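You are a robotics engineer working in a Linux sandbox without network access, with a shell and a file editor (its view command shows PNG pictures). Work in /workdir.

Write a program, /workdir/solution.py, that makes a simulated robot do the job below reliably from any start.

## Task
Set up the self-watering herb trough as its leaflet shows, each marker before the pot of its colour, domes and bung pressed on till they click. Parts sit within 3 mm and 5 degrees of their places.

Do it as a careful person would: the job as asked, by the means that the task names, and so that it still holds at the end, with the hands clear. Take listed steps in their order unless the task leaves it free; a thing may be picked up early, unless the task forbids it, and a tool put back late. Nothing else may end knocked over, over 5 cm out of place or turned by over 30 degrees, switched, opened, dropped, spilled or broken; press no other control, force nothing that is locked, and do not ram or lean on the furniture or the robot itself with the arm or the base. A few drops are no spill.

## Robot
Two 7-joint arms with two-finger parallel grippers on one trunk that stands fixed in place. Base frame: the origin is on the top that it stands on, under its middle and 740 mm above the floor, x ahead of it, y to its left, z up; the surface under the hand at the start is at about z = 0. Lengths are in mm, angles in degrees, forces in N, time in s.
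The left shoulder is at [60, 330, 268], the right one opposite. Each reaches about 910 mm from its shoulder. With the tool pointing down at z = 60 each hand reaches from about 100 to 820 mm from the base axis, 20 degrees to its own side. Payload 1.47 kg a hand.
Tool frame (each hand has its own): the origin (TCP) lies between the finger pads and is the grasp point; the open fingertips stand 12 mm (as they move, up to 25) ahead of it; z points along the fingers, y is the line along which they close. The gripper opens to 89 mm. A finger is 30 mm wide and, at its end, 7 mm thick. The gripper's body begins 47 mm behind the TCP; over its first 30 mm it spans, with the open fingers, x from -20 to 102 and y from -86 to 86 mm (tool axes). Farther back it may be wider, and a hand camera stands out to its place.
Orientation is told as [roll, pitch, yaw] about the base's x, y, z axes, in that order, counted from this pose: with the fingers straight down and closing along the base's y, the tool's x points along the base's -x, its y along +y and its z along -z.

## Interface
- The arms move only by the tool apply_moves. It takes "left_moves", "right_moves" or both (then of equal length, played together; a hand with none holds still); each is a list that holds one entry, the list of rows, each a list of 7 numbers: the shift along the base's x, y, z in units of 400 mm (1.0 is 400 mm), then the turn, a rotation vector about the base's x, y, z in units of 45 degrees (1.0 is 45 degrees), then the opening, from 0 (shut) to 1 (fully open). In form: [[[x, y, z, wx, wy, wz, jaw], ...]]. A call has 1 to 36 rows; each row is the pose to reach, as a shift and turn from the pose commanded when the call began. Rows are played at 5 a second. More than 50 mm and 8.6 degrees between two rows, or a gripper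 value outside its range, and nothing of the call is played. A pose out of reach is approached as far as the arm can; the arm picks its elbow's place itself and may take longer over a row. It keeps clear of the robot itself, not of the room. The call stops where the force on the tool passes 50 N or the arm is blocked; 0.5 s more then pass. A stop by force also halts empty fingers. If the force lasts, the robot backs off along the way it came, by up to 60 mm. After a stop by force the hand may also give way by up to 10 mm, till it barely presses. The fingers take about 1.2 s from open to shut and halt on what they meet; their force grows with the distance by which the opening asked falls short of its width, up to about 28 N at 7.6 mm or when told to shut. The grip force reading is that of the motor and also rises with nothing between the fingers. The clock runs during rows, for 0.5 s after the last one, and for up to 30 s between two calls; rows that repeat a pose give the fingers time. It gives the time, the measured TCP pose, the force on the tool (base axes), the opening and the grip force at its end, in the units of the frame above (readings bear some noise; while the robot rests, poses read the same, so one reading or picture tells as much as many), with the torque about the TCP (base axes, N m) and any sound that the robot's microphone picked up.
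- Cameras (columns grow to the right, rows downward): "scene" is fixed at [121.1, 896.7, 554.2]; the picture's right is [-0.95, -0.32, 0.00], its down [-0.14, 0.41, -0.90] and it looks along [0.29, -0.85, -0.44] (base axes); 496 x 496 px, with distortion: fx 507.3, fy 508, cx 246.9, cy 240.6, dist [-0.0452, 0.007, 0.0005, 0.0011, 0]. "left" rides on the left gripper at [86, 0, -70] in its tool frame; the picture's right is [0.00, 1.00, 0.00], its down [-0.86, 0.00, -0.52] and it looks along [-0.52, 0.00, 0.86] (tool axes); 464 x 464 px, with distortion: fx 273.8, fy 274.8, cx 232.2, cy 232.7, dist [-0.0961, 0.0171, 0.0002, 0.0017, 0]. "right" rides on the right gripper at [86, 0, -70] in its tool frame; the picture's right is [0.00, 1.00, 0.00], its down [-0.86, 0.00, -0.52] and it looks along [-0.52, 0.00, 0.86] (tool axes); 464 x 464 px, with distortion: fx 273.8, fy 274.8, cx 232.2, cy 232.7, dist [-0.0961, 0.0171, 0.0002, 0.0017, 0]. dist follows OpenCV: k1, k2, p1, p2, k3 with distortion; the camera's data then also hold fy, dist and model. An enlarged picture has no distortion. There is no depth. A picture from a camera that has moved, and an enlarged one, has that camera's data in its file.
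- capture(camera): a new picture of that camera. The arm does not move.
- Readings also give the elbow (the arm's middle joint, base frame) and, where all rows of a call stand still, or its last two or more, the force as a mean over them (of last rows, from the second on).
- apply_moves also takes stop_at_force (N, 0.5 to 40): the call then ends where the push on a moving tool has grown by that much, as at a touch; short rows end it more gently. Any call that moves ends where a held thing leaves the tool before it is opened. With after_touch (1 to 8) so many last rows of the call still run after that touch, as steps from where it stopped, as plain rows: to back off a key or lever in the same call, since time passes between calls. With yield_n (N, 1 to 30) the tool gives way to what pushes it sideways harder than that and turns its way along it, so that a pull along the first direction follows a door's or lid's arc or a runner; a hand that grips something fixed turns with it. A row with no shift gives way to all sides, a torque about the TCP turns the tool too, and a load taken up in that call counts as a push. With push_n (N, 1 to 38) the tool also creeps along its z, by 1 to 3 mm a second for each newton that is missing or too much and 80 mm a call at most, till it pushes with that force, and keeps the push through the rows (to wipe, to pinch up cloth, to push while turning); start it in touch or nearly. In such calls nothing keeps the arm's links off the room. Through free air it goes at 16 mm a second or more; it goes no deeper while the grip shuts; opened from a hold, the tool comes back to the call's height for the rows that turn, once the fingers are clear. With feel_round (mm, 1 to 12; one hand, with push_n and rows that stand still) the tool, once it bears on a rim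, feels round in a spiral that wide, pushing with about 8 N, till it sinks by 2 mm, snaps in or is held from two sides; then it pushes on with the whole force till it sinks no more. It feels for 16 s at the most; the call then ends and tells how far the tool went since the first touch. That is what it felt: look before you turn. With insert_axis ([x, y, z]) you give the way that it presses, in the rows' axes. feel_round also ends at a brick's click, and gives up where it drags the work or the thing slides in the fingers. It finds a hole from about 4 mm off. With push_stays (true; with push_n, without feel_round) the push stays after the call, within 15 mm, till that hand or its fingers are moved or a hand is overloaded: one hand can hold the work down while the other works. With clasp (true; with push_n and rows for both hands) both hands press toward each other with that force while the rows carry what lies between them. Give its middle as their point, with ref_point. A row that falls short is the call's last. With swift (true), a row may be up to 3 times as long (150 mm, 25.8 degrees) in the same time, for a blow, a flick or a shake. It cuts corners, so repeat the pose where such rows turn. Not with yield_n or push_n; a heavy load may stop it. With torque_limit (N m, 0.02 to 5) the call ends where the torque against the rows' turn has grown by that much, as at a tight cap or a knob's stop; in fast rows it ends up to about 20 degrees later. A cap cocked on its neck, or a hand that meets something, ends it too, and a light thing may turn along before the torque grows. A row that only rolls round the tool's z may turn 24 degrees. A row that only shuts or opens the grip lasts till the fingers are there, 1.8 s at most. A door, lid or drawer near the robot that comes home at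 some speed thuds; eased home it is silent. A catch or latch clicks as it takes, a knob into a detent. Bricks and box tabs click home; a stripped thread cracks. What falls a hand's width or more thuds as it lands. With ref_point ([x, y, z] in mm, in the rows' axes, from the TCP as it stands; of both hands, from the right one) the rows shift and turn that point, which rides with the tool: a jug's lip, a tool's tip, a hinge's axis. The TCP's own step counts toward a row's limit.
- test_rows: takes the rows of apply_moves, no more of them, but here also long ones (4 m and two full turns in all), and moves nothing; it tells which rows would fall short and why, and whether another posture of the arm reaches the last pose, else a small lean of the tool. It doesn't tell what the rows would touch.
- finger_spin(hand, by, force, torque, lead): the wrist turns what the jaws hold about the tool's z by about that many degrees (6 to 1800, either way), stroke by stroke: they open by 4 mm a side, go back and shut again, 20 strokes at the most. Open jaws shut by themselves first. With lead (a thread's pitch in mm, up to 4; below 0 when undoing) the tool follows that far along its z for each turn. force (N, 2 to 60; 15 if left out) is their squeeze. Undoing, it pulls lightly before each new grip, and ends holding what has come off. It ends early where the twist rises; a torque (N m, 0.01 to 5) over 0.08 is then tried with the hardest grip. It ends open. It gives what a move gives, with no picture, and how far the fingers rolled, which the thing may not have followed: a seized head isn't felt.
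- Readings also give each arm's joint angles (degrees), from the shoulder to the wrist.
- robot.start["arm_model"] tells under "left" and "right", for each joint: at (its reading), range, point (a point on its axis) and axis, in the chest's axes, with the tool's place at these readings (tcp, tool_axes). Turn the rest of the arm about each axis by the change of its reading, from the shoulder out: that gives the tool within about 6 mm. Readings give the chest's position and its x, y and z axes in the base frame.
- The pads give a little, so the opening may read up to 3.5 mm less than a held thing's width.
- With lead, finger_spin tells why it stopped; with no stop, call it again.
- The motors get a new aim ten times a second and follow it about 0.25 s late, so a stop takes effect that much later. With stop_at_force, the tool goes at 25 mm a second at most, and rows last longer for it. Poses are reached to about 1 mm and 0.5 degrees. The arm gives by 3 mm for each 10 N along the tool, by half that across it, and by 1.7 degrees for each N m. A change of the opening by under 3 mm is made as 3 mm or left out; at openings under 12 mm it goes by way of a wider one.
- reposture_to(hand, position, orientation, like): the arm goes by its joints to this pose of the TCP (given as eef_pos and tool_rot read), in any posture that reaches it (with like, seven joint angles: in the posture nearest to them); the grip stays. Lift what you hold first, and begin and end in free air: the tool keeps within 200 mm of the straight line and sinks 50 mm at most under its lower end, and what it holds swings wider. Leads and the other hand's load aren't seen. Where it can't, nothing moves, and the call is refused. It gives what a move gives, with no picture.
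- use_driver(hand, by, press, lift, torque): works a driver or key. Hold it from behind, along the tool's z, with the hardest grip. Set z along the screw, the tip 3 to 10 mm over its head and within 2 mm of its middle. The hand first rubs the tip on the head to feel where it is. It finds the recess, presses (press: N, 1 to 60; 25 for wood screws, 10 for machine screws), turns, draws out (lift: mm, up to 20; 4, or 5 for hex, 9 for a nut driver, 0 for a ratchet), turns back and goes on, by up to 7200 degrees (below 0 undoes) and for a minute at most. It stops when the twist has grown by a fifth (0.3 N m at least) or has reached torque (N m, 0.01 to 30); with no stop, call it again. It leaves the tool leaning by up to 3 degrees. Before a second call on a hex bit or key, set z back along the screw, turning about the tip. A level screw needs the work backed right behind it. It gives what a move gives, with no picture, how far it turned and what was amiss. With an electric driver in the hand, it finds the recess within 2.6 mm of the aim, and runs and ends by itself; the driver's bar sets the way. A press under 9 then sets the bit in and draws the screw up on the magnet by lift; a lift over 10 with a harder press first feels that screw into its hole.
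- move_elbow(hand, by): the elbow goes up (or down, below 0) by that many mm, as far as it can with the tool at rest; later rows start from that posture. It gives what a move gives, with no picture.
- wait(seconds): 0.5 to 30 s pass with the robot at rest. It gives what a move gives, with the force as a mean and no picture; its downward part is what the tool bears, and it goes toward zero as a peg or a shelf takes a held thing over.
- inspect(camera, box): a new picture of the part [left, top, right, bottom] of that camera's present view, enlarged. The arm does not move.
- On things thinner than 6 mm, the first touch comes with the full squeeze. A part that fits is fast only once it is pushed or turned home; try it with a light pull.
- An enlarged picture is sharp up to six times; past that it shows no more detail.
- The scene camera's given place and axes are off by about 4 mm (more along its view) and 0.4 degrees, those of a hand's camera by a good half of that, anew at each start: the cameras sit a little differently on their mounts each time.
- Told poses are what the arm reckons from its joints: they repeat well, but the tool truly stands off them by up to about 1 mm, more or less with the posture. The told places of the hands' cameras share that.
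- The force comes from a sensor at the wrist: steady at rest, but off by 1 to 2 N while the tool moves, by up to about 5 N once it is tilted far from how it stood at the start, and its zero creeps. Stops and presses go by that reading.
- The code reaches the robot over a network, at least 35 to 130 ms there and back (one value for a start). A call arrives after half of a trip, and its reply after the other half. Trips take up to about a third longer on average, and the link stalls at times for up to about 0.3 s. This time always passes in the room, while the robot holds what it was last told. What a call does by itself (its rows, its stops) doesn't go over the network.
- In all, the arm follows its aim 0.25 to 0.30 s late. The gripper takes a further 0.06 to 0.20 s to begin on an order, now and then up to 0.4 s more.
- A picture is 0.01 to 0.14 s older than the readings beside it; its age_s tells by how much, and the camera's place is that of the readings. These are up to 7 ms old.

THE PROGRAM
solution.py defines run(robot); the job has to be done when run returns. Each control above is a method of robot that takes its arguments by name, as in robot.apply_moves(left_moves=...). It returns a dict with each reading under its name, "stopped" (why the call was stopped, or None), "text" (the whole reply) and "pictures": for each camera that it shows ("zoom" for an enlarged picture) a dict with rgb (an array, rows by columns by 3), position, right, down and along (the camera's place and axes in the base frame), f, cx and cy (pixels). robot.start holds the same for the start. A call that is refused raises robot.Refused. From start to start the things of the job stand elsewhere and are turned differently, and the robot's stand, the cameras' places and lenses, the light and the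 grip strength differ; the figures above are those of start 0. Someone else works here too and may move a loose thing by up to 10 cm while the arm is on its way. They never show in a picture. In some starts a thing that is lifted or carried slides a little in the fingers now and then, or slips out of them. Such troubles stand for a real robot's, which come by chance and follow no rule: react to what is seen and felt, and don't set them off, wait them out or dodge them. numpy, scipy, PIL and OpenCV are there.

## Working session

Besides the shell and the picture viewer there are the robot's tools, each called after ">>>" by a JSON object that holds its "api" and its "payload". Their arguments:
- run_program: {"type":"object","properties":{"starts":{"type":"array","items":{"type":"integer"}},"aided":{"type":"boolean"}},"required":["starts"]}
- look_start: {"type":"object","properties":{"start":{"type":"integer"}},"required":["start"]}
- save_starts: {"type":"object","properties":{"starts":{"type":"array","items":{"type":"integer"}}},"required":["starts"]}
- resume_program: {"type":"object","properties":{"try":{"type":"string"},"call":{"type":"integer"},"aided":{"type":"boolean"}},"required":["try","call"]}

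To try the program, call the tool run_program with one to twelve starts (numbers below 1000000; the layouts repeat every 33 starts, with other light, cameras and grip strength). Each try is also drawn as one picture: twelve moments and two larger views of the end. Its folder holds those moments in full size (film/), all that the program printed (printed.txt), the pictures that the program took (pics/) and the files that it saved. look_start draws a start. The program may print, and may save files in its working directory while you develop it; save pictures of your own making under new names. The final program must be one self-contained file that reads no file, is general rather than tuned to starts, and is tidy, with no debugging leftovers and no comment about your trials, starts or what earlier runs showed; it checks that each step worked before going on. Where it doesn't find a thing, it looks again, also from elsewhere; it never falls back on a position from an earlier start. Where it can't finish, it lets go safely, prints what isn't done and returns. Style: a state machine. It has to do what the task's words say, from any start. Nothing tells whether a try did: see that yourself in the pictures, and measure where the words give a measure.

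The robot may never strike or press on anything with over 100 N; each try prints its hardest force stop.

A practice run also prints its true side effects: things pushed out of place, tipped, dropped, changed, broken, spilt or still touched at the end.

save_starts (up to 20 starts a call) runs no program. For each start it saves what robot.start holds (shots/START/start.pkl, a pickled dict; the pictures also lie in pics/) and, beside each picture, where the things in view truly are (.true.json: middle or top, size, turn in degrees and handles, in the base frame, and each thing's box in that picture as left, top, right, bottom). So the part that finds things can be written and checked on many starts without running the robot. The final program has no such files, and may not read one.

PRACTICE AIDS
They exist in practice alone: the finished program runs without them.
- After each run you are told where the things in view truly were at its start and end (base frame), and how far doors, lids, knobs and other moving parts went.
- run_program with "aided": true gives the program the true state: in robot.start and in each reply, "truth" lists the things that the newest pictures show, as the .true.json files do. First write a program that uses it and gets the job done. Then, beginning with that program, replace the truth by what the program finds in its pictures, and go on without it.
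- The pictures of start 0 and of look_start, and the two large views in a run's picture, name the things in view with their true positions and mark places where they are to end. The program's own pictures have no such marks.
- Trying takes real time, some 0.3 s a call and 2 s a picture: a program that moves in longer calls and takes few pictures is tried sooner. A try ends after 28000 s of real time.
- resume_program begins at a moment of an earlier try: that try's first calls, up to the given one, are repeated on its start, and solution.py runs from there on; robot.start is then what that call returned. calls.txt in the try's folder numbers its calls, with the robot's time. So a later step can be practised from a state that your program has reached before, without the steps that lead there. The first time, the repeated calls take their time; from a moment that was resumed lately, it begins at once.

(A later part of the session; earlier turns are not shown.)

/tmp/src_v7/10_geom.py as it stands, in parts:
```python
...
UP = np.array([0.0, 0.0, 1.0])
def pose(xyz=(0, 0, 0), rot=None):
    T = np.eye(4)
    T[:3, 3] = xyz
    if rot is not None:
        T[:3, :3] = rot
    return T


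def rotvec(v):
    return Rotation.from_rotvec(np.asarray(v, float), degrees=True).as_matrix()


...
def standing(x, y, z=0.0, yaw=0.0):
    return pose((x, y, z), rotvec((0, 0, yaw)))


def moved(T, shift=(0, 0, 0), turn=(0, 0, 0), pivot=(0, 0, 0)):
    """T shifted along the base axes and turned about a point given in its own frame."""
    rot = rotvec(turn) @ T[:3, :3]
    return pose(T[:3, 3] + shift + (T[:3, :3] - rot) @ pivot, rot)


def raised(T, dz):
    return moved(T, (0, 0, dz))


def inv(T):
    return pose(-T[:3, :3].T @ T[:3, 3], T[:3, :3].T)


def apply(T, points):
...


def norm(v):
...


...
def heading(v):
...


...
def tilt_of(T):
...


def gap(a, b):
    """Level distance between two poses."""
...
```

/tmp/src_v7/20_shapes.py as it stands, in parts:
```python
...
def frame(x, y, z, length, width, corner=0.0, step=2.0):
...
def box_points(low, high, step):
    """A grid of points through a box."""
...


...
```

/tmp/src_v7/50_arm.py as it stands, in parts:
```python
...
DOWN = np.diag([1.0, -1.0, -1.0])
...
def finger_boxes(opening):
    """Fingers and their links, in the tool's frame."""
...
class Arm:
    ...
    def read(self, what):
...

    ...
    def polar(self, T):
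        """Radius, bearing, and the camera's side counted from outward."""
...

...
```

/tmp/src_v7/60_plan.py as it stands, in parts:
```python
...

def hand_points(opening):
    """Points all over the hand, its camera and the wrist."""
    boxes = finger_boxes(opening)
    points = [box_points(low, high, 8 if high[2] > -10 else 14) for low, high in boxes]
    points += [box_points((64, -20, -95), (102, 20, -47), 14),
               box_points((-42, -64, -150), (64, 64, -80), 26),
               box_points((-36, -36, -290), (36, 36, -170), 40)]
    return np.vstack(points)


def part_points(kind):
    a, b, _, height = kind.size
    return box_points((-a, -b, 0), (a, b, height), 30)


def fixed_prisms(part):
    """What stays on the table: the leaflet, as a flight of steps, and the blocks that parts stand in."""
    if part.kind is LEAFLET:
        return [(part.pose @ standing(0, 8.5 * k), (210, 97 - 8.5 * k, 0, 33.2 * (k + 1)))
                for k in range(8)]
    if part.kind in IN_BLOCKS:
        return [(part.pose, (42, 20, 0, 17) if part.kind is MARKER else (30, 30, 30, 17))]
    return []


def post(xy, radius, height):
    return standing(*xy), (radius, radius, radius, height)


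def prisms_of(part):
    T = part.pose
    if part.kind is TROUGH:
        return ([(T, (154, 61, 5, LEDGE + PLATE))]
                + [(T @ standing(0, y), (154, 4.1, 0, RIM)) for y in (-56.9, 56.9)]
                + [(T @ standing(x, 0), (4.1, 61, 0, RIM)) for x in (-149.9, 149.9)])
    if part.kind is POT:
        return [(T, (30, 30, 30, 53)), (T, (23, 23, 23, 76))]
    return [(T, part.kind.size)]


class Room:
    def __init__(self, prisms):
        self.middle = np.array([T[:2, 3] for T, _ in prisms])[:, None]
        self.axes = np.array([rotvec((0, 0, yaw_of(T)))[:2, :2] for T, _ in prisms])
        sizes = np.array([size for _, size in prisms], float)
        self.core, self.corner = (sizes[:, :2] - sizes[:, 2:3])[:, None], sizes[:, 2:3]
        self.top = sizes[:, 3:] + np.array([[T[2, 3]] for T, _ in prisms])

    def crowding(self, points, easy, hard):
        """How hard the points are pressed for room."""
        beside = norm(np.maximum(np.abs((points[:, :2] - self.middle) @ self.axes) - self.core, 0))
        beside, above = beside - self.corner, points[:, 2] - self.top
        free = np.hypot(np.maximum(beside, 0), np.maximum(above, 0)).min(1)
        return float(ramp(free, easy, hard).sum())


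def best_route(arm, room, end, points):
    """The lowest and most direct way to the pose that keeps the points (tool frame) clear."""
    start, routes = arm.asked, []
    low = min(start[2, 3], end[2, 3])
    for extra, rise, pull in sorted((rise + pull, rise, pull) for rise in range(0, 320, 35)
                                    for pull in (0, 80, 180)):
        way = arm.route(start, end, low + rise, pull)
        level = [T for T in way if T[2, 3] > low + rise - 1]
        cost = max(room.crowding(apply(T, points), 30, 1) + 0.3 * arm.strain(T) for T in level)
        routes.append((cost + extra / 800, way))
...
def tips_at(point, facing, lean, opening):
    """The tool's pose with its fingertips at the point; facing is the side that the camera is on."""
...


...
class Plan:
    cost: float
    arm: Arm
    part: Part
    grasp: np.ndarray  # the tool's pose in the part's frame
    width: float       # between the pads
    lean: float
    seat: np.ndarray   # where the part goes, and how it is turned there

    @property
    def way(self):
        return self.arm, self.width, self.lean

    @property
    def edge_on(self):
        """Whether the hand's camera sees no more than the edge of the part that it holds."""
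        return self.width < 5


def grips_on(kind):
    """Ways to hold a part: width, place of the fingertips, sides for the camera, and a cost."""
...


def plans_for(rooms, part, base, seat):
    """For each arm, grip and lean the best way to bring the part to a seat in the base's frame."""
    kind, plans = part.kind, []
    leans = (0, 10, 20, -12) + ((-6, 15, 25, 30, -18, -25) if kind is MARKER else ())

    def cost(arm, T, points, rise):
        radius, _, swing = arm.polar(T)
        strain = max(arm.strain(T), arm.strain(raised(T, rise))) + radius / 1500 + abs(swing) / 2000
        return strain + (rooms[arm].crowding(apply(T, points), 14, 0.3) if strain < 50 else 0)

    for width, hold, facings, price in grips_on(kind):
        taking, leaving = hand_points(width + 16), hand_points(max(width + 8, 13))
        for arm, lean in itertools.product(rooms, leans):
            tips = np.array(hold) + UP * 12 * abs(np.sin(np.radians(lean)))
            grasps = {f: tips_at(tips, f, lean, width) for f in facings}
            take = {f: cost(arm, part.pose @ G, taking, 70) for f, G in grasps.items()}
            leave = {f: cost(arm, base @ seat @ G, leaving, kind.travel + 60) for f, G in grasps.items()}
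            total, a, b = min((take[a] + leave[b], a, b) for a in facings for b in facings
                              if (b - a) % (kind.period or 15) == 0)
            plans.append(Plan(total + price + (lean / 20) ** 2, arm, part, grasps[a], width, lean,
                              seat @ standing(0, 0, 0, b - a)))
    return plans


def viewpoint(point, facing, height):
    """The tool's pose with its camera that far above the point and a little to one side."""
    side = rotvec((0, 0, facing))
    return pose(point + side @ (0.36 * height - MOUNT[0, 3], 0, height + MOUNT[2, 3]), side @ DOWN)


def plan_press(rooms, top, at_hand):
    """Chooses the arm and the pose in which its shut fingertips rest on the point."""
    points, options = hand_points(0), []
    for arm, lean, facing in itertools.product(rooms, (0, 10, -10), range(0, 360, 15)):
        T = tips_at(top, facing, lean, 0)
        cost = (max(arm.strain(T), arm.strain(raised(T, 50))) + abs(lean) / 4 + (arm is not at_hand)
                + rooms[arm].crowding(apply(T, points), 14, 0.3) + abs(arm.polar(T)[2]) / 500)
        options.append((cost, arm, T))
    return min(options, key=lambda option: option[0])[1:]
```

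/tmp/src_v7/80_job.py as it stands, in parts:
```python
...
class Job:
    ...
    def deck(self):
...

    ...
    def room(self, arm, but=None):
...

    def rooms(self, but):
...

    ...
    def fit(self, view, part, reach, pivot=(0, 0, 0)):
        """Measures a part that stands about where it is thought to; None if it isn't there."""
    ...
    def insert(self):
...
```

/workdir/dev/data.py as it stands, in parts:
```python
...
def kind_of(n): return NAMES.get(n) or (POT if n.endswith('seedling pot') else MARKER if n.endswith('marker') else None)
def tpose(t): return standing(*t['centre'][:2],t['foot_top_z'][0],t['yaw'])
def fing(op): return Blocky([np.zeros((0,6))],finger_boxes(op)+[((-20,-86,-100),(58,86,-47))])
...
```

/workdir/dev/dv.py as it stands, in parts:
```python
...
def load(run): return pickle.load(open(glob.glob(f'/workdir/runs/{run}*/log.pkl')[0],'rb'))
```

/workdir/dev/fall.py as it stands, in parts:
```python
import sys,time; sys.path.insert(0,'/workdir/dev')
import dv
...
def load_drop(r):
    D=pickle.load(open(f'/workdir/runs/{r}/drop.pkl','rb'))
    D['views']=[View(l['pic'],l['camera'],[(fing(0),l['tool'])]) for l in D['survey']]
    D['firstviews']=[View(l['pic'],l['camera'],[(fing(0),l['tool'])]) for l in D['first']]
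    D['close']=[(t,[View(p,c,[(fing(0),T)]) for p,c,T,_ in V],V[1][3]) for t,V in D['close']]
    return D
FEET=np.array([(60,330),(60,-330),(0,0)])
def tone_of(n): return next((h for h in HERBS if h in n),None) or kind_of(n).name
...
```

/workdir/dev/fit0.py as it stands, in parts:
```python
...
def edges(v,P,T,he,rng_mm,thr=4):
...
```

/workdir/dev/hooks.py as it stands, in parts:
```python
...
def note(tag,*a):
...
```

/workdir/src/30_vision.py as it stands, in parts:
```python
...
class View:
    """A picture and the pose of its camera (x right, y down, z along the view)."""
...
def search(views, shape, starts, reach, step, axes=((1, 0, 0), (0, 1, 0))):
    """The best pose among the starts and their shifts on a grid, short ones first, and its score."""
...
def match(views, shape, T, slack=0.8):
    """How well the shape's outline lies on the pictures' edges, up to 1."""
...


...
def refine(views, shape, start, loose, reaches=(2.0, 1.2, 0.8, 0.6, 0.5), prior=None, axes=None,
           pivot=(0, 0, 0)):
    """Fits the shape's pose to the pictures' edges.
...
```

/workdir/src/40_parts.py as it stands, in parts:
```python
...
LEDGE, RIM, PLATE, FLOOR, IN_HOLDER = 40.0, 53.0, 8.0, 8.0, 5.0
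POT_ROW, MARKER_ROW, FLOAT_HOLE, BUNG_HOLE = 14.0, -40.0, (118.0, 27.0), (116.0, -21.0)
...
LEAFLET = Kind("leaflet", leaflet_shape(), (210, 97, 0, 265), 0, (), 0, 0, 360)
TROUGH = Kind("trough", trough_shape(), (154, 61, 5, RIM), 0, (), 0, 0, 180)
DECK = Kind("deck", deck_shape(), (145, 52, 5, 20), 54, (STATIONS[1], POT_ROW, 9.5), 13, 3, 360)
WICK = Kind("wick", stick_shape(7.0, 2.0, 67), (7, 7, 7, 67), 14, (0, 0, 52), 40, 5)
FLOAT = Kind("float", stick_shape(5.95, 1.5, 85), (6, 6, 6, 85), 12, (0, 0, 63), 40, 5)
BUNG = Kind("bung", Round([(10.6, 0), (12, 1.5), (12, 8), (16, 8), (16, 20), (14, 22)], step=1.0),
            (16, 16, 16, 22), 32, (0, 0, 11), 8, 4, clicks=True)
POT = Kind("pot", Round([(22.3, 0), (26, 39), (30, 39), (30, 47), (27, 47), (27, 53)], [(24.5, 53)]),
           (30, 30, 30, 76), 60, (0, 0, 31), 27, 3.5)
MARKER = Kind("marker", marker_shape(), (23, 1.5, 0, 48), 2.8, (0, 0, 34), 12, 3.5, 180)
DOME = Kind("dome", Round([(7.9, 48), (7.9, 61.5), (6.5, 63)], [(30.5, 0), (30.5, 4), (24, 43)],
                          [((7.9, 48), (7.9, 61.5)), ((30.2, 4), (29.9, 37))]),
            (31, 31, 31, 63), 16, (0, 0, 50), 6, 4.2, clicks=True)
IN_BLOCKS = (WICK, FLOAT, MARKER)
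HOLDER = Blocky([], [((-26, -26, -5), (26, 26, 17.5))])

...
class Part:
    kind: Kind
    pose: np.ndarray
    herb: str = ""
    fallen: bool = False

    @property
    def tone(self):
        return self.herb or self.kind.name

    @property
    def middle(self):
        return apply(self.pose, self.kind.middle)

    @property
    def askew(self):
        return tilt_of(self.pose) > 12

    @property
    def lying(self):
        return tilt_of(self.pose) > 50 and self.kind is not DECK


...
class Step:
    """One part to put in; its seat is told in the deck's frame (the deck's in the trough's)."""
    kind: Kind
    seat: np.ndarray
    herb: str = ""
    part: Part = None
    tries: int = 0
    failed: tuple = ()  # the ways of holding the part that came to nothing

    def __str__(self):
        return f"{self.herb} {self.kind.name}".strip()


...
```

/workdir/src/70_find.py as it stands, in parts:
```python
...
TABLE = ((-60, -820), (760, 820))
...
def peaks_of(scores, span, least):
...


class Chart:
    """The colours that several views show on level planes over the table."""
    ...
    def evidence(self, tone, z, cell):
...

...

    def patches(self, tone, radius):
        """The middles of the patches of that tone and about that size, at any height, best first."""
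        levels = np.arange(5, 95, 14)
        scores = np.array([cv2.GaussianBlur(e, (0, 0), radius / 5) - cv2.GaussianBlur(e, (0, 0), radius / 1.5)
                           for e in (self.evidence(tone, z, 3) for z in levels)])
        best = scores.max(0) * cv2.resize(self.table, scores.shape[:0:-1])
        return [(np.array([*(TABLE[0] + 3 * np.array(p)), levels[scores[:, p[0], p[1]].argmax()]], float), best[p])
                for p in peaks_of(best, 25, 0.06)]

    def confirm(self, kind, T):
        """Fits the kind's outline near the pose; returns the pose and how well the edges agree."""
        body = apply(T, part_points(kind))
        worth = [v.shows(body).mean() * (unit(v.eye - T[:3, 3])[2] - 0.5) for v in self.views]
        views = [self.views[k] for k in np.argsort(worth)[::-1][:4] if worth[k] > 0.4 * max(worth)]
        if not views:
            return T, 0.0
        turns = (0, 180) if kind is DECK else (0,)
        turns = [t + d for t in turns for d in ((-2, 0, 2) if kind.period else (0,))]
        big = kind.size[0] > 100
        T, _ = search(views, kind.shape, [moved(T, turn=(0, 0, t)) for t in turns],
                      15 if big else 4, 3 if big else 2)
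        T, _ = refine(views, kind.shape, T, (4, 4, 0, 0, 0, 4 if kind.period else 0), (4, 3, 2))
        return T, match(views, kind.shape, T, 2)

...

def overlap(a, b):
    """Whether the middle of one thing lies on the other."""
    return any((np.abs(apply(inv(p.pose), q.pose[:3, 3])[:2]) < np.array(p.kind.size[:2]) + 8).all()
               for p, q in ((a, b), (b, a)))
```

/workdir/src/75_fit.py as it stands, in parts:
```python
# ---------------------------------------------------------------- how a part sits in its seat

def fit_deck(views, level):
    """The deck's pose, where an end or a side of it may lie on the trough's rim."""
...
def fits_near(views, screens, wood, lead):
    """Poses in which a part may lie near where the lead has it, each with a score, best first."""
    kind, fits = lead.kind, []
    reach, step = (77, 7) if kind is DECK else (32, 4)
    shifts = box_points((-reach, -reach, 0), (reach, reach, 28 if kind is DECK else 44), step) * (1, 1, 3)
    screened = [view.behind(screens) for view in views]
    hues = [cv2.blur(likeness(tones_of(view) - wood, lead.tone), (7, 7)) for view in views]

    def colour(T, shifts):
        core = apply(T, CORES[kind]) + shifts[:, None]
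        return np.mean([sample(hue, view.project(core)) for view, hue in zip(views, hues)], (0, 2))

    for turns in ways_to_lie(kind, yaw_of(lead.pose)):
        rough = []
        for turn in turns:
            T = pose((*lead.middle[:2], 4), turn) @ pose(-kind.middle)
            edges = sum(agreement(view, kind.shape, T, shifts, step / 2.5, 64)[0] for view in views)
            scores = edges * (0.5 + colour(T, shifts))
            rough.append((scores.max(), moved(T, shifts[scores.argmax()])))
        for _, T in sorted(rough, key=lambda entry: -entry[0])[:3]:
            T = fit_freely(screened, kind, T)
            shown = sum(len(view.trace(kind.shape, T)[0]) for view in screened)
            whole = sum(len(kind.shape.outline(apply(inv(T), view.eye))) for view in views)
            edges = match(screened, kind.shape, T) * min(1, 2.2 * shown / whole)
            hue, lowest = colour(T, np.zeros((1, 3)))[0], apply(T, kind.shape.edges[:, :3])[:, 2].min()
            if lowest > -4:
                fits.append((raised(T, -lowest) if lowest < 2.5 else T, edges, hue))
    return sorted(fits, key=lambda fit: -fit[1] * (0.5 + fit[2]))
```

```bash
cd /workdir; python - <<'E'
p='src/60_plan.py'; s=open(p).read()
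a=s.index("def hand_points"); b=s.index("def part_points")
s=s[:a]+'''CAMERA_BOX, BODY_BOX = ((64, -20, -95), (102, 20, -47)), ((-42, -64, -150), (64, 64, -80))
WRIST_BOX = ((-36, -36, -290), (36, 36, -170))


def hand_points(opening):
    """Points all over the hand, its camera and the wrist."""
    points = [box_points(low, high, 8 if high[2] > -10 else 14) for low, high in finger_boxes(opening)]
    return np.vstack(points + [box_points(*CAMERA_BOX, 14), box_points(*BODY_BOX, 26),
                               box_points(*WRIST_BOX, 40)])


'''+s[b:]
a=s.index("def fixed_prisms"); b=s.index("class Room")
s=s[:a]+'''def post(xy, radius, height):
    return standing(*xy), (radius, radius, radius, height)


def prism_over(points):
    (x, y), (length, width), yaw = cv2.minAreaRect(points[:, :2].astype(np.float32))
    return standing(x, y, 0, yaw), (length / 2, width / 2, 0, points[:, 2].max())


def footprint(part):
    if part.askew:
        return prism_over(apply(part.pose, np.r_[part.kind.shape.edges[:, :3], [2 * part.kind.middle]]))
    return part.pose, part.kind.size


def prisms_of(part):
    T = part.pose
    if part.kind is TROUGH:
        return ([(T, (154, 61, 5, LEDGE + PLATE))]
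                + [(T @ standing(0, y), (154, 4.1, 0, RIM)) for y in (-56.9, 56.9)]
                + [(T @ standing(x, 0), (4.1, 61, 0, RIM)) for x in (-149.9, 149.9)])
    if part.kind is POT and not part.askew:
        return [(T, (30, 30, 30, 53)), (T, (23, 23, 23, 76))]
    return [footprint(part)]


def deck_prisms(T):
    """The collars and sockets on the deck."""
    return ([(T @ standing(x, MARKER_ROW), (11, 6, 2, 20)) for x in STATIONS]
            + [(T @ standing(x, POT_ROW, 0, yaw) @ standing(25.8, 0), (1.3, 8, 0, 18))
               for x in STATIONS for yaw in range(0, 360, 36)])


def hand_prisms(arm):
    boxes = finger_boxes(arm.read("opening")) + [BODY_BOX, WRIST_BOX]
    return [prism_over(apply(arm.tool, box_points(*box, 400))) for box in boxes]


def fixed_prisms(part, found):
    """What stays on the table: the leaflet, as a flight of steps, and the blocks that parts stand in."""
    T = part.pose
    if part.kind is LEAFLET:
        return [(T @ standing(0, 8.5 * k), (210, 97 - 8.5 * k, 0, 33.2 * (k + 1))) for k in range(8)]
    if part.kind is MARKER:
        return [(T, (42, 20, 0, 17))]
    if part.kind in STICKS:
        row = [(p.pose - T)[:3, 3] for p in found if p.kind in STICKS and 0 < gap(p.pose, T) < 160]
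        return [(standing(*T[:3, 3], heading(max(row, key=norm))), (26, 21, 0, 17)) if row
                else (T, (30, 30, 30, 17))]
    return []


'''+s[b:]
s=s.replace('''    seat: np.ndarray   # where the part goes, and how it is turned there

    @property
    def way(self):
        return self.arm, self.width, self.lean
''','''    seat: np.ndarray   # where the part goes, and how it is turned there; None: to the other hand

    @property
    def way(self):
        return self.arm, self.width, self.lean, round(self.grasp[2, 3])

    @property
    def hands_over(self):
        return self.seat is None

    @property
    def spread(self):
        """The opening with which the hand comes to the part."""
        return self.width + (11 if self.hands_over else 16)

    def short_by(self, distance):
        """The tool's pose on its way to the grasp, or away with the part."""
        T = self.part.pose @ self.grasp
        return moved(T, distance * (-T[:3, 2] if self.hands_over else self.part.pose[:3, 2]))
''')
a=s.index("def plans_for"); b=s.index("def viewpoint")
s=s[:a]+'''def plans_for(arm, here, there, part, base, seat):
    """For each grip and lean the best way to bring the part to a seat in the base's frame."""
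    kind, plans = part.kind, []
    leans = (0, 10, 20, -12) + ((-6, 15, 25, 30, -18, -25) if kind is MARKER else ())

    def cost(room, T, points, rise):
        radius, _, swing = arm.polar(T)
        strain = max(arm.strain(T), arm.strain(raised(T, rise))) + radius / 1500 + abs(swing) / 2000
        slant = max(180 - tilt_of(T) - 30, 0) / 15
        return strain + slant ** 2 + (room.crowding(apply(T, points), 14, 0.3) if strain < 50 else 0)

    for width, hold, facings, price in grips_on(kind):
        taking, leaving = hand_points(width + 16), hand_points(max(width + 8, 13))
        for lean in leans:
            tips = np.array(hold) + UP * 12 * abs(np.sin(np.radians(lean)))
            grasps = {f: tips_at(tips, f, lean, width) for f in facings}
            take = {f: cost(here, part.pose @ G, taking, 70) for f, G in grasps.items()}
            leave = {f: cost(there, base @ seat @ G, leaving, kind.travel + 60) for f, G in grasps.items()}
            total, a, b = min((take[a] + leave[b], a, b) for a in facings for b in facings
                              if (b - a) % (kind.period or 15) == 0)
            plans.append(Plan(total + price + (lean / 20) ** 2, arm, part, grasps[a], width, lean,
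                              seat @ standing(0, 0, 0, b - a)))
    return plans


# How a lying part is held by its foot: width, height of the pads' middle, and depth past its axis.
LOW_GRIPS = {WICK: (14, 20, 5), FLOAT: (12, 28, 4.5), BUNG: (24, -8.5, 8), POT: (49.5, 10, 10),
             MARKER: (12, 9, 3.5), DOME: (60, 15, 10)}


def end_for_end(kind):
    return pose(2 * kind.middle, DOWN)


def righted(kind, T):
    """A stick is alike at both ends, so its pose can always point up."""
    return T @ end_for_end(kind) if kind in STICKS and T[2, 2] < 0 else T


def plans_to_raise(arm, room, part):
    """Ways to take a lying part by its foot, the camera on that side, and to hand it over."""
    kind, plans = part.kind, []
    width, height, depth = LOW_GRIPS[kind]
    points = hand_points(width + 11) - 3.5 * UP
    for end, lean in itertools.product([np.eye(4)] + [end_for_end(kind)] * (kind in STICKS),
                                       (80, 90, 100, 110)):
        upper, options = heading((part.pose @ end)[2, :3]), []
        for facing in [np.copysign(90, upper)] if kind is MARKER else upper + np.arange(-30, 31, 10):
            grasp = end @ tips_at(UP * height, facing, lean, width) @ pose(UP * depth)
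            T = part.pose @ grasp
            cost = (max(arm.strain(T), arm.strain(raised(T, 70))) + room.crowding(apply(T, points), 10, 0.3)
                    + ((180 - tilt_of(T)) / 25) ** 2 + ((lean - 90) / 25) ** 2)
            options.append(Plan(cost, arm, part, grasp, width, lean, None))
        plans.append(min(options, key=lambda plan: plan.cost))
    return plans


def handing_poses(plan):
    """The tool's pose in which the part stands upright in the air, and the one it comes from."""
    spot, facing = np.array([290, -10 * plan.arm.side, 330]), 45 * plan.arm.side
    return (tips_at(spot, facing, min(plan.lean, 95), plan.width),
            tips_at(spot + 230 * rotvec((0, 0, facing))[:, 0], facing, 0, plan.width))


'''+s[b:]
s=s.replace('''def plan_press(''','''def plan_study(rooms, point, height):
    """Chooses the arm and three poses from which it sees the point from all round."""
    points, options = hand_points(0), []
    for arm, more, turn in itertools.product(rooms, (0, 50, 110), range(-60, 61, 20)):
        facing = heading(point - arm.shoulder) + turn
        poses = [viewpoint(point, facing + swing, height + more) for swing in (-95, 0, 95)]
        cost = sum(arm.strain(T) + rooms[arm].crowding(apply(T, points), 25, 3) for T in poses)
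        options.append((cost + more / 50 + abs(turn) / 200 + gap(pose(point), pose(arm.shoulder)) / 2000,
                        arm, poses))
    return min(options, key=lambda option: option[0])[1:]


def plan_press(''')
open(p,'w').write(s)

p='src/40_parts.py'; s=open(p).read()
s=s.replace("IN_BLOCKS = (WICK, FLOAT, MARKER)\n","STICKS, IN_BLOCKS = (WICK, FLOAT), (WICK, FLOAT, MARKER)\n")
s=s.replace('''    failed: tuple = ()  # the ways of holding the part that came to nothing
''','''    failed: tuple = ()       # the ways of holding the part that came to nothing
    home: np.ndarray = None  # where the part stood on the table
''')
s=s.replace("    fallen: bool = False\n","    fallen: bool = False  # found by a close search, in whatever way it lies\n")
open(p,'w').write(s)

p='src/70_find.py'; s=open(p).read()
a=s.index("    def patches"); b=s.index("    def confirm")
s=s[:a]+'''    def patches(self, tone, radius, earlier):
        """The middles of patches of that tone and about that size, at any height, new ones first."""
        new = [self.evidence(tone, z, 3) for z in range(5, 95, 14)]
        new = [e - 0.6 * np.minimum(e, earlier.evidence(tone, z, 3)) for e, z in zip(new, range(5, 95, 14))]
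        best = np.max([cv2.GaussianBlur(e, (0, 0), radius / 5) - cv2.GaussianBlur(e, (0, 0), radius / 1.5)
                       for e in new], 0)
        best *= cv2.resize(self.table, best.shape[::-1])
        return [TABLE[0] + 3 * np.array(peak) for peak in peaks_of(best, 25, 0.04)]

'''+s[b:]
a=s.index("def overlap")
s=s[:a]+'''def overlap(a, b):
    """Whether the middle of one thing lies on the other."""
    return any((np.abs(apply(inv(T), S[:3, 3])[:2]) < np.array(size[:2]) + 8).all()
               for (T, size), (S, _) in itertools.permutations([footprint(a), footprint(b)]))


'''
s=s.replace('''        new = [self.evidence(tone, z, 3) for z in range(5, 95, 14)]
        new = [e - 0.6 * np.minimum(e, earlier.evidence(tone, z, 3)) for e, z in zip(new, range(5, 95, 14))]
        best = np.max([cv2.GaussianBlur(e, (0, 0), radius / 5) - cv2.GaussianBlur(e, (0, 0), radius / 1.5)
                       for e in new], 0)
        best *= cv2.resize(self.table, best.shape[::-1])
''','''        scores = []
        for z in range(5, 95, 14):
            now = self.evidence(tone, z, 3)
            new = now - 0.6 * np.minimum(now, earlier.evidence(tone, z, 3))
            scores.append(cv2.GaussianBlur(new, (0, 0), radius / 5) - cv2.GaussianBlur(new, (0, 0), radius / 1.5))
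        best = np.max(scores, 0) * cv2.resize(self.table, scores[0].shape[::-1])
''')
open(p,'w').write(s)

p='src/75_fit.py'; s=open(p).read()
s=s.replace('''            if lowest > -4:
                fits.append((raised(T, -lowest) if lowest < 2.5 else T, edges, hue))
    return sorted(fits, key=lambda fit: -fit[1] * (0.5 + fit[2]))
''','''            note("fit", kind, T, edges, hue, lowest)
            if lowest > -4 and edges > 0.42 and (hue > 0.15 or kind is DOME):
                fits.append((edges * (0.5 + hue), righted(kind, raised(T, -lowest) if lowest < 2.5 else T)))
    return [Part(kind, T, lead.herb, fallen=True) for _, T in sorted(fits, key=lambda fit: -fit[0])]
''')
s=s.replace('''"""Poses in which a part may lie near where the lead has it, each with a score, best first."""''','''"""The ways in which the views show a part lying near where the lead has it, best first."""''')
s=s.replace('''# ---------------------------------------------------------------- how a part sits in its seat

''','''# ---------------------------------------------------------------- how a part stands or sits

ROCKER = (0, 0, 6)    # a marker rocks about this point in its slot


def fit_standing(view, part, reach, pivot=(0, 0, 0)):
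    """Measures a part that stands about where it is thought to; None if it isn't there."""
    kind, axes = part.kind, part.pose[:3, :3]
    tilt, turns = 1.0 if kind in IN_BLOCKS else 0.2, bool(kind.period or part.askew)
    loose = (3, 3, 0.8, 4 if kind is MARKER else tilt, tilt, 3 * turns)
    if part.askew:
        axes, pivot, loose = np.eye(3), kind.middle, (3, 3, 0.8, 1, 1, 3)
    starts = [moved(part.pose, turn=UP * k * reach / 5, pivot=pivot) for k in (0, -1, 1, -2, 2)[:1 + 4 * turns]]
    T, _ = search([view], kind.shape, starts, reach, max(1.0, reach / 12))
    T, share = refine([view], kind.shape, T, loose, prior=part.pose, axes=axes, pivot=pivot)
    score = match([view], kind.shape, T)
    note("sight", kind, [view], T, part.pose, score, share)
    return T if share > 0.45 and score > 0.35 else None


''')
open(p,'w').write(s)
E
cat > /tmp/t3.py <<'E'
import sys; sys.path.insert(0,"/workdir/dev")
from fall import *
RAD={'wick':14,'float':14,'bung':16,'pot':28,'marker':16,'dome':28}
def go(name,V,truth,V0):
    ch=Chart(V,FEET); c0=Chart(V0,FEET)
    for t in truth:
        k=kind_of(t['name'])
        if k in(None,TROUGH,DECK) or (t['tilt']<5 and t['foot_top_z'][0]<8): continue
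        t0=time.time(); P=ch.patches('glass' if k is DOME else tone_of(t['name']),RAD[k.name],c0)
        same=[o for o in truth if o is not t and kind_of(o['name']) and tone_of(o['name'])==tone_of(t['name']) and norm(np.array(o['centre'])-t['centre'])>10]
        P=[p for p in P if all(norm(p-o['centre'][:2])>30 for o in same)]
        d=[norm(p[:2]-t['centre'][:2]) for p in P]; hit=[i for i,x in enumerate(d) if x<35]
        print(name[-3:],t['name'][-13:],t['centre'],t['tilt'],'rank',hit[:1],[round(d[i]) for i in hit[:1]],[p for p in P[:(hit+[3])[0]]],round(time.time()-t0,1))
for r in ['027_start0','027_start1','027_start3']:
    D=load_drop(r); go(r,D['views'],D['truth'],D['firstviews'])
for r in ['025_start128','022_start124','024_start116','016_start115']:
    A=pickle.load(open(f'runs/{r}/log.pkl','rb')); L=[l for l in A if l['tag']=='survey']; V=[View(l['pic'],l['camera'],[(fing(0),l['tool'])]) for l in L]
    go(r,V[-20:-10],list({tuple(t['centre']):t for l in L[-20:-10] for t in l['truth']}.values()),V[:10])
E
python /tmp/t3.py
```

```text
rt0 wick stick [443.0, -64.0, 7.0] 90 rank [1] [16] [array([ 501, -328])] 3.4
rt0  seedling pot [358.0, 128.0, 86.0] 0 rank [0] [6] [] 0.8
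rt0 wick stick [340.0, 8.0, 55.0] 90 rank [1] [17] [array([ 501, -328])] 0.8
rt0  seedling pot [622.0, 455.0, 29.0] 79 rank [0] [12] [] 0.8
rt0 mint marker [301.0, -182.0, 2.0] 90 rank [0] [2] [] 0.8
rt0 wick stick [421.0, 235.0, 7.0] 90 rank [1] [13] [array([ 501, -328])] 0.8
rt0 thyme marker [213.0, -81.0, 2.0] 90 rank [0] [9] [] 0.9
rt0 level float [314.0, -51.0, 54.0] 90 rank [0] [4] [] 0.8
rt0 seedling dome [409.0, -227.0, 26.0] 133 rank [0] [1] [] 0.8
rt0 seedling dome [348.0, -35.0, 75.0] 116 rank [] [] [array([339,   5]), array([ 648, -184]), array([588, 215])] 0.8
rt1 wick stick [298.0, 279.0, 7.0] 90 rank [0] [13] [] 3.0
rt1  seedling pot [490.0, 320.0, 29.0] 79 rank [0] [10] [] 0.9
rt1 basil marker [321.0, 197.0, 2.0] 90 rank [0] [12] [] 0.8
rt1 wick stick [297.0, 427.0, 7.0] 90 rank [0] [16] [] 0.8
rt1  seedling pot [285.0, 381.0, 29.0] 79 rank [0] [6] [] 0.8
rt1 mint marker [295.0, -103.0, 2.0] 90 rank [0] [1] [] 0.8
rt1 wick stick [236.0, 159.0, 62.0] 103 rank [0] [6] [] 0.8
rt1  seedling pot [371.0, 220.0, 29.0] 79 rank [0] [13] [] 0.8
rt1 level float [543.0, 142.0, 6.0] 90 rank [1] [2] [array([324, 185])] 0.8
rt1 seedling dome [520.0, -30.0, 26.0] 133 rank [0] [12] [] 0.8
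rt1 seedling dome [465.0, -169.0, 26.0] 133 rank [0] [6] [] 0.9
rt1 seedling dome [201.0, 103.0, 79.0] 153 rank [5] [21] [array([ 642, -130]), array([636, 269]), array([618,  83]), array([597, 152]), array([231, 170])] 0.8
rt1 filler bung [190.0, -51.0, 52.0] 0 rank [0] [1] [] 0.8
rt3 wick stick [406.0, 263.0, 7.0] 90 rank [2] [16] [array([279, 410]), array([306, 314])] 3.2
rt3  seedling pot [463.0, 612.0, 29.0] 79 rank [0] [17] [] 0.7
rt3 basil marker [204.0, -332.0, 2.0] 90 rank [0] [12] [] 0.8
rt3 wick stick [379.0, 363.0, 7.0] 90 rank [3] [16] [array([279, 410]), array([306, 314]), array([291, 362])] 0.8
rt3  seedling pot [538.0, 300.0, 29.0] 80 rank [0] [5] [] 0.8
rt3 mint marker [321.0, -128.0, 7.0] 104 rank [0] [3] [] 0.8
rt3 wick stick [264.0, 290.0, 7.0] 90 rank [] [] [array([279, 410]), array([306, 314]), array([291, 362])] 0.8
rt3  seedling pot [220.0, 98.0, 29.0] 79 rank [0] [8] [] 0.7
rt3 thyme marker [374.0, -201.0, 2.0] 90 rank [0] [8] [] 0.8
rt3 level float [295.0, -123.0, 6.0] 90 rank [1] [2] [array([ 219, -334])] 0.8
rt3 seedling dome [371.0, -316.0, 26.0] 133 rank [0] [10] [] 0.8
rt3 seedling dome [-35.0, -195.0, 26.0] 133 rank [0] [11] [] 0.8
rt3 seedling dome [424.0, -51.0, 27.0] 118 rank [0] [19] [] 0.8
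rt3 filler bung [273.0, -145.0, 28.0] 0 rank [0] [0] [] 0.8
128 wick stick [262.0, -4.0, 42.0] 0 rank [] [] [array([669,  89]), array([570,  71]), array([735, 209])] 3.4
128  seedling pot [263.0, -4.0, 86.0] 0 rank [0] [10] [] 0.9
128 basil marker [210.0, -18.0, 72.0] 0 rank [] [] [array([ 330, -214])] 0.8
128 wick stick [281.0, -80.0, 42.0] 0 rank [7] [11] [array([669,  89]), array([570,  71]), array([735, 209]), array([339, 251]), array([ 726, -148]), array([231,  14]), array([ 693, -319])] 0.8
128  seedling pot [281.0, -79.0, 86.0] 0 rank [0] [23] [] 0.8
128 mint marker [228.0, -93.0, 72.0] 0 rank [0] [8] [] 0.8
128 wick stick [299.0, -156.0, 42.0] 1 rank [] [] [array([669,  89]), array([570,  71]), array([735, 209])] 0.8
128  seedling pot [300.0, -157.0, 86.0] 0 rank [0] [4] [] 0.8
128 thyme marker [247.0, -169.0, 72.0] 0 rank [] [] [] 0.8
128 level float [327.0, -215.0, 51.0] 0 rank [0] [1] [] 0.8
128 seedling dome [516.0, -395.0, 26.0] 133 rank [0] [3] [] 0.8
128 seedling dome [281.0, -79.0, 128.0] 0 rank [14] [30] [array([ 654, -325]), array([588, -46]), array([615,  71]), array([ 603, -181]), array([-45, 404]), array([ -45, -244]), array([  3, 467]), array([ -45, -433]), array([ -45, -556]), array([   0, -451]), array([   3, -583]), array([ 693, -136]), array([ -45, -649]), array([339, 254])] 0.9
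128 seedling dome [263.0, -4.0, 128.0] 0 rank [4] [23] [array([ 654, -325]), array([588, -46]), array([615,  71]), array([ 603, -181])] 0.8
128 filler bung [281.0, -224.0, 51.0] 0 rank [0] [2] [] 0.8
124  seedling pot [299.0, 66.0, 86.0] 0 rank [0] [10] [] 3.1
124 basil marker [246.0, 72.0, 72.0] 0 rank [0] [12] [] 0.7
124  seedling pot [290.0, -11.0, 86.0] 0 rank [0] [28] [] 0.8
124 mint marker [237.0, -4.0, 72.0] 0 rank [0] [9] [] 0.8
124 wick stick [281.0, -89.0, 42.0] 0 rank [] [] [array([303, 353]), array([ 516, -490]), array([300, -13])] 0.8
124  seedling pot [281.0, -90.0, 86.0] 0 rank [0] [13] [] 0.9
124 thyme marker [227.0, -82.0, 72.0] 0 rank [0] [6] [] 0.8
124 level float [286.0, -154.0, 51.0] 0 rank [0] [2] [] 0.8
124 seedling dome [290.0, -11.0, 128.0] 0 rank [4] [23] [array([624, 170]), array([ 621, -226]), array([687, 104]), array([591, -55])] 0.8
124 seedling dome [520.0, -492.0, 27.0] 115 rank [0] [7] [] 0.8
124 seedling dome [299.0, 66.0, 128.0] 0 rank [3] [20] [array([624, 170]), array([ 621, -226]), array([687, 104])] 0.8
124 filler bung [238.0, -146.0, 51.0] 0 rank [0] [2] [] 0.8
116  seedling pot [349.0, 152.0, 86.0] 0 rank [0] [6] [] 3.4
116 basil marker [350.0, -424.0, 2.0] 90 rank [0] [7] [] 0.9
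116  seedling pot [345.0, 73.0, 86.0] 0 rank [0] [16] [] 0.8
116  seedling pot [339.0, -4.0, 86.0] 0 rank [0] [19] [] 0.8
116 level float [347.0, -68.0, 51.0] 0 rank [2] [1] [array([ 354, -415]), array([360, 146])] 0.8
116 filler bung [300.0, -63.0, 51.0] 0 rank [0] [1] [] 0.8
115 wick stick [272.0, -279.0, 42.0] 0 rank [] [] [array([270, -34]), array([567, -16]), array([732, 206])] 3.1
115  seedling pot [222.0, -130.0, 86.0] 0 rank [0] [8] [] 0.8
115 basil marker [171.0, -147.0, 72.0] 0 rank [] [] [array([ 303, -334])] 0.7
115 wick stick [247.0, -205.0, 42.0] 7 rank [1] [9] [array([270, -34])] 0.7
115  seedling pot [374.0, -248.0, 29.0] 79 rank [0] [10] [] 0.7
115 mint marker [196.0, -222.0, 72.0] 0 rank [0] [9] [] 0.7
115 wick stick [222.0, -131.0, 42.0] 0 rank [19] [31] [array([270, -34]), array([567, -16]), array([732, 206]), array([246,  59]), array([ 711, -190]), array([ 675, -403]), array([ 666, -118]), array([ -18, -187]), array([  -3, -415]), array([ 573, -133]), array([ -21, -253]), array([ 660, -292]), array([ 594, -256]), array([  12, -709]), array([  12, -547]), array([  -3, -502]), array([  15, -781]), array([ 147, -391]), array([   0, -592])] 0.7
115  seedling pot [272.0, -279.0, 86.0] 0 rank [0] [2] [] 0.7
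115 thyme marker [219.0, -296.0, 72.0] 6 rank [] [] [] 0.8
115 level float [305.0, -335.0, 51.0] 0 rank [0] [2] [] 0.7
115 seedling dome [222.0, -130.0, 128.0] 0 rank [] [] [array([ -45, -274]), array([624, -94]), array([ 621, -394])] 0.8
115 seedling dome [246.0, -204.0, 80.0] 0 rank [] [] [array([ -45, -274]), array([624, -94]), array([ 621, -394])] 0.8
115 seedling dome [248.0, -204.0, 115.0] 2 rank [] [] [array([ -45, -274]), array([624, -94]), array([ 621, -394])] 0.8
115 filler bung [258.0, -348.0, 51.0] 0 rank [0] [4] [] 0.9
```

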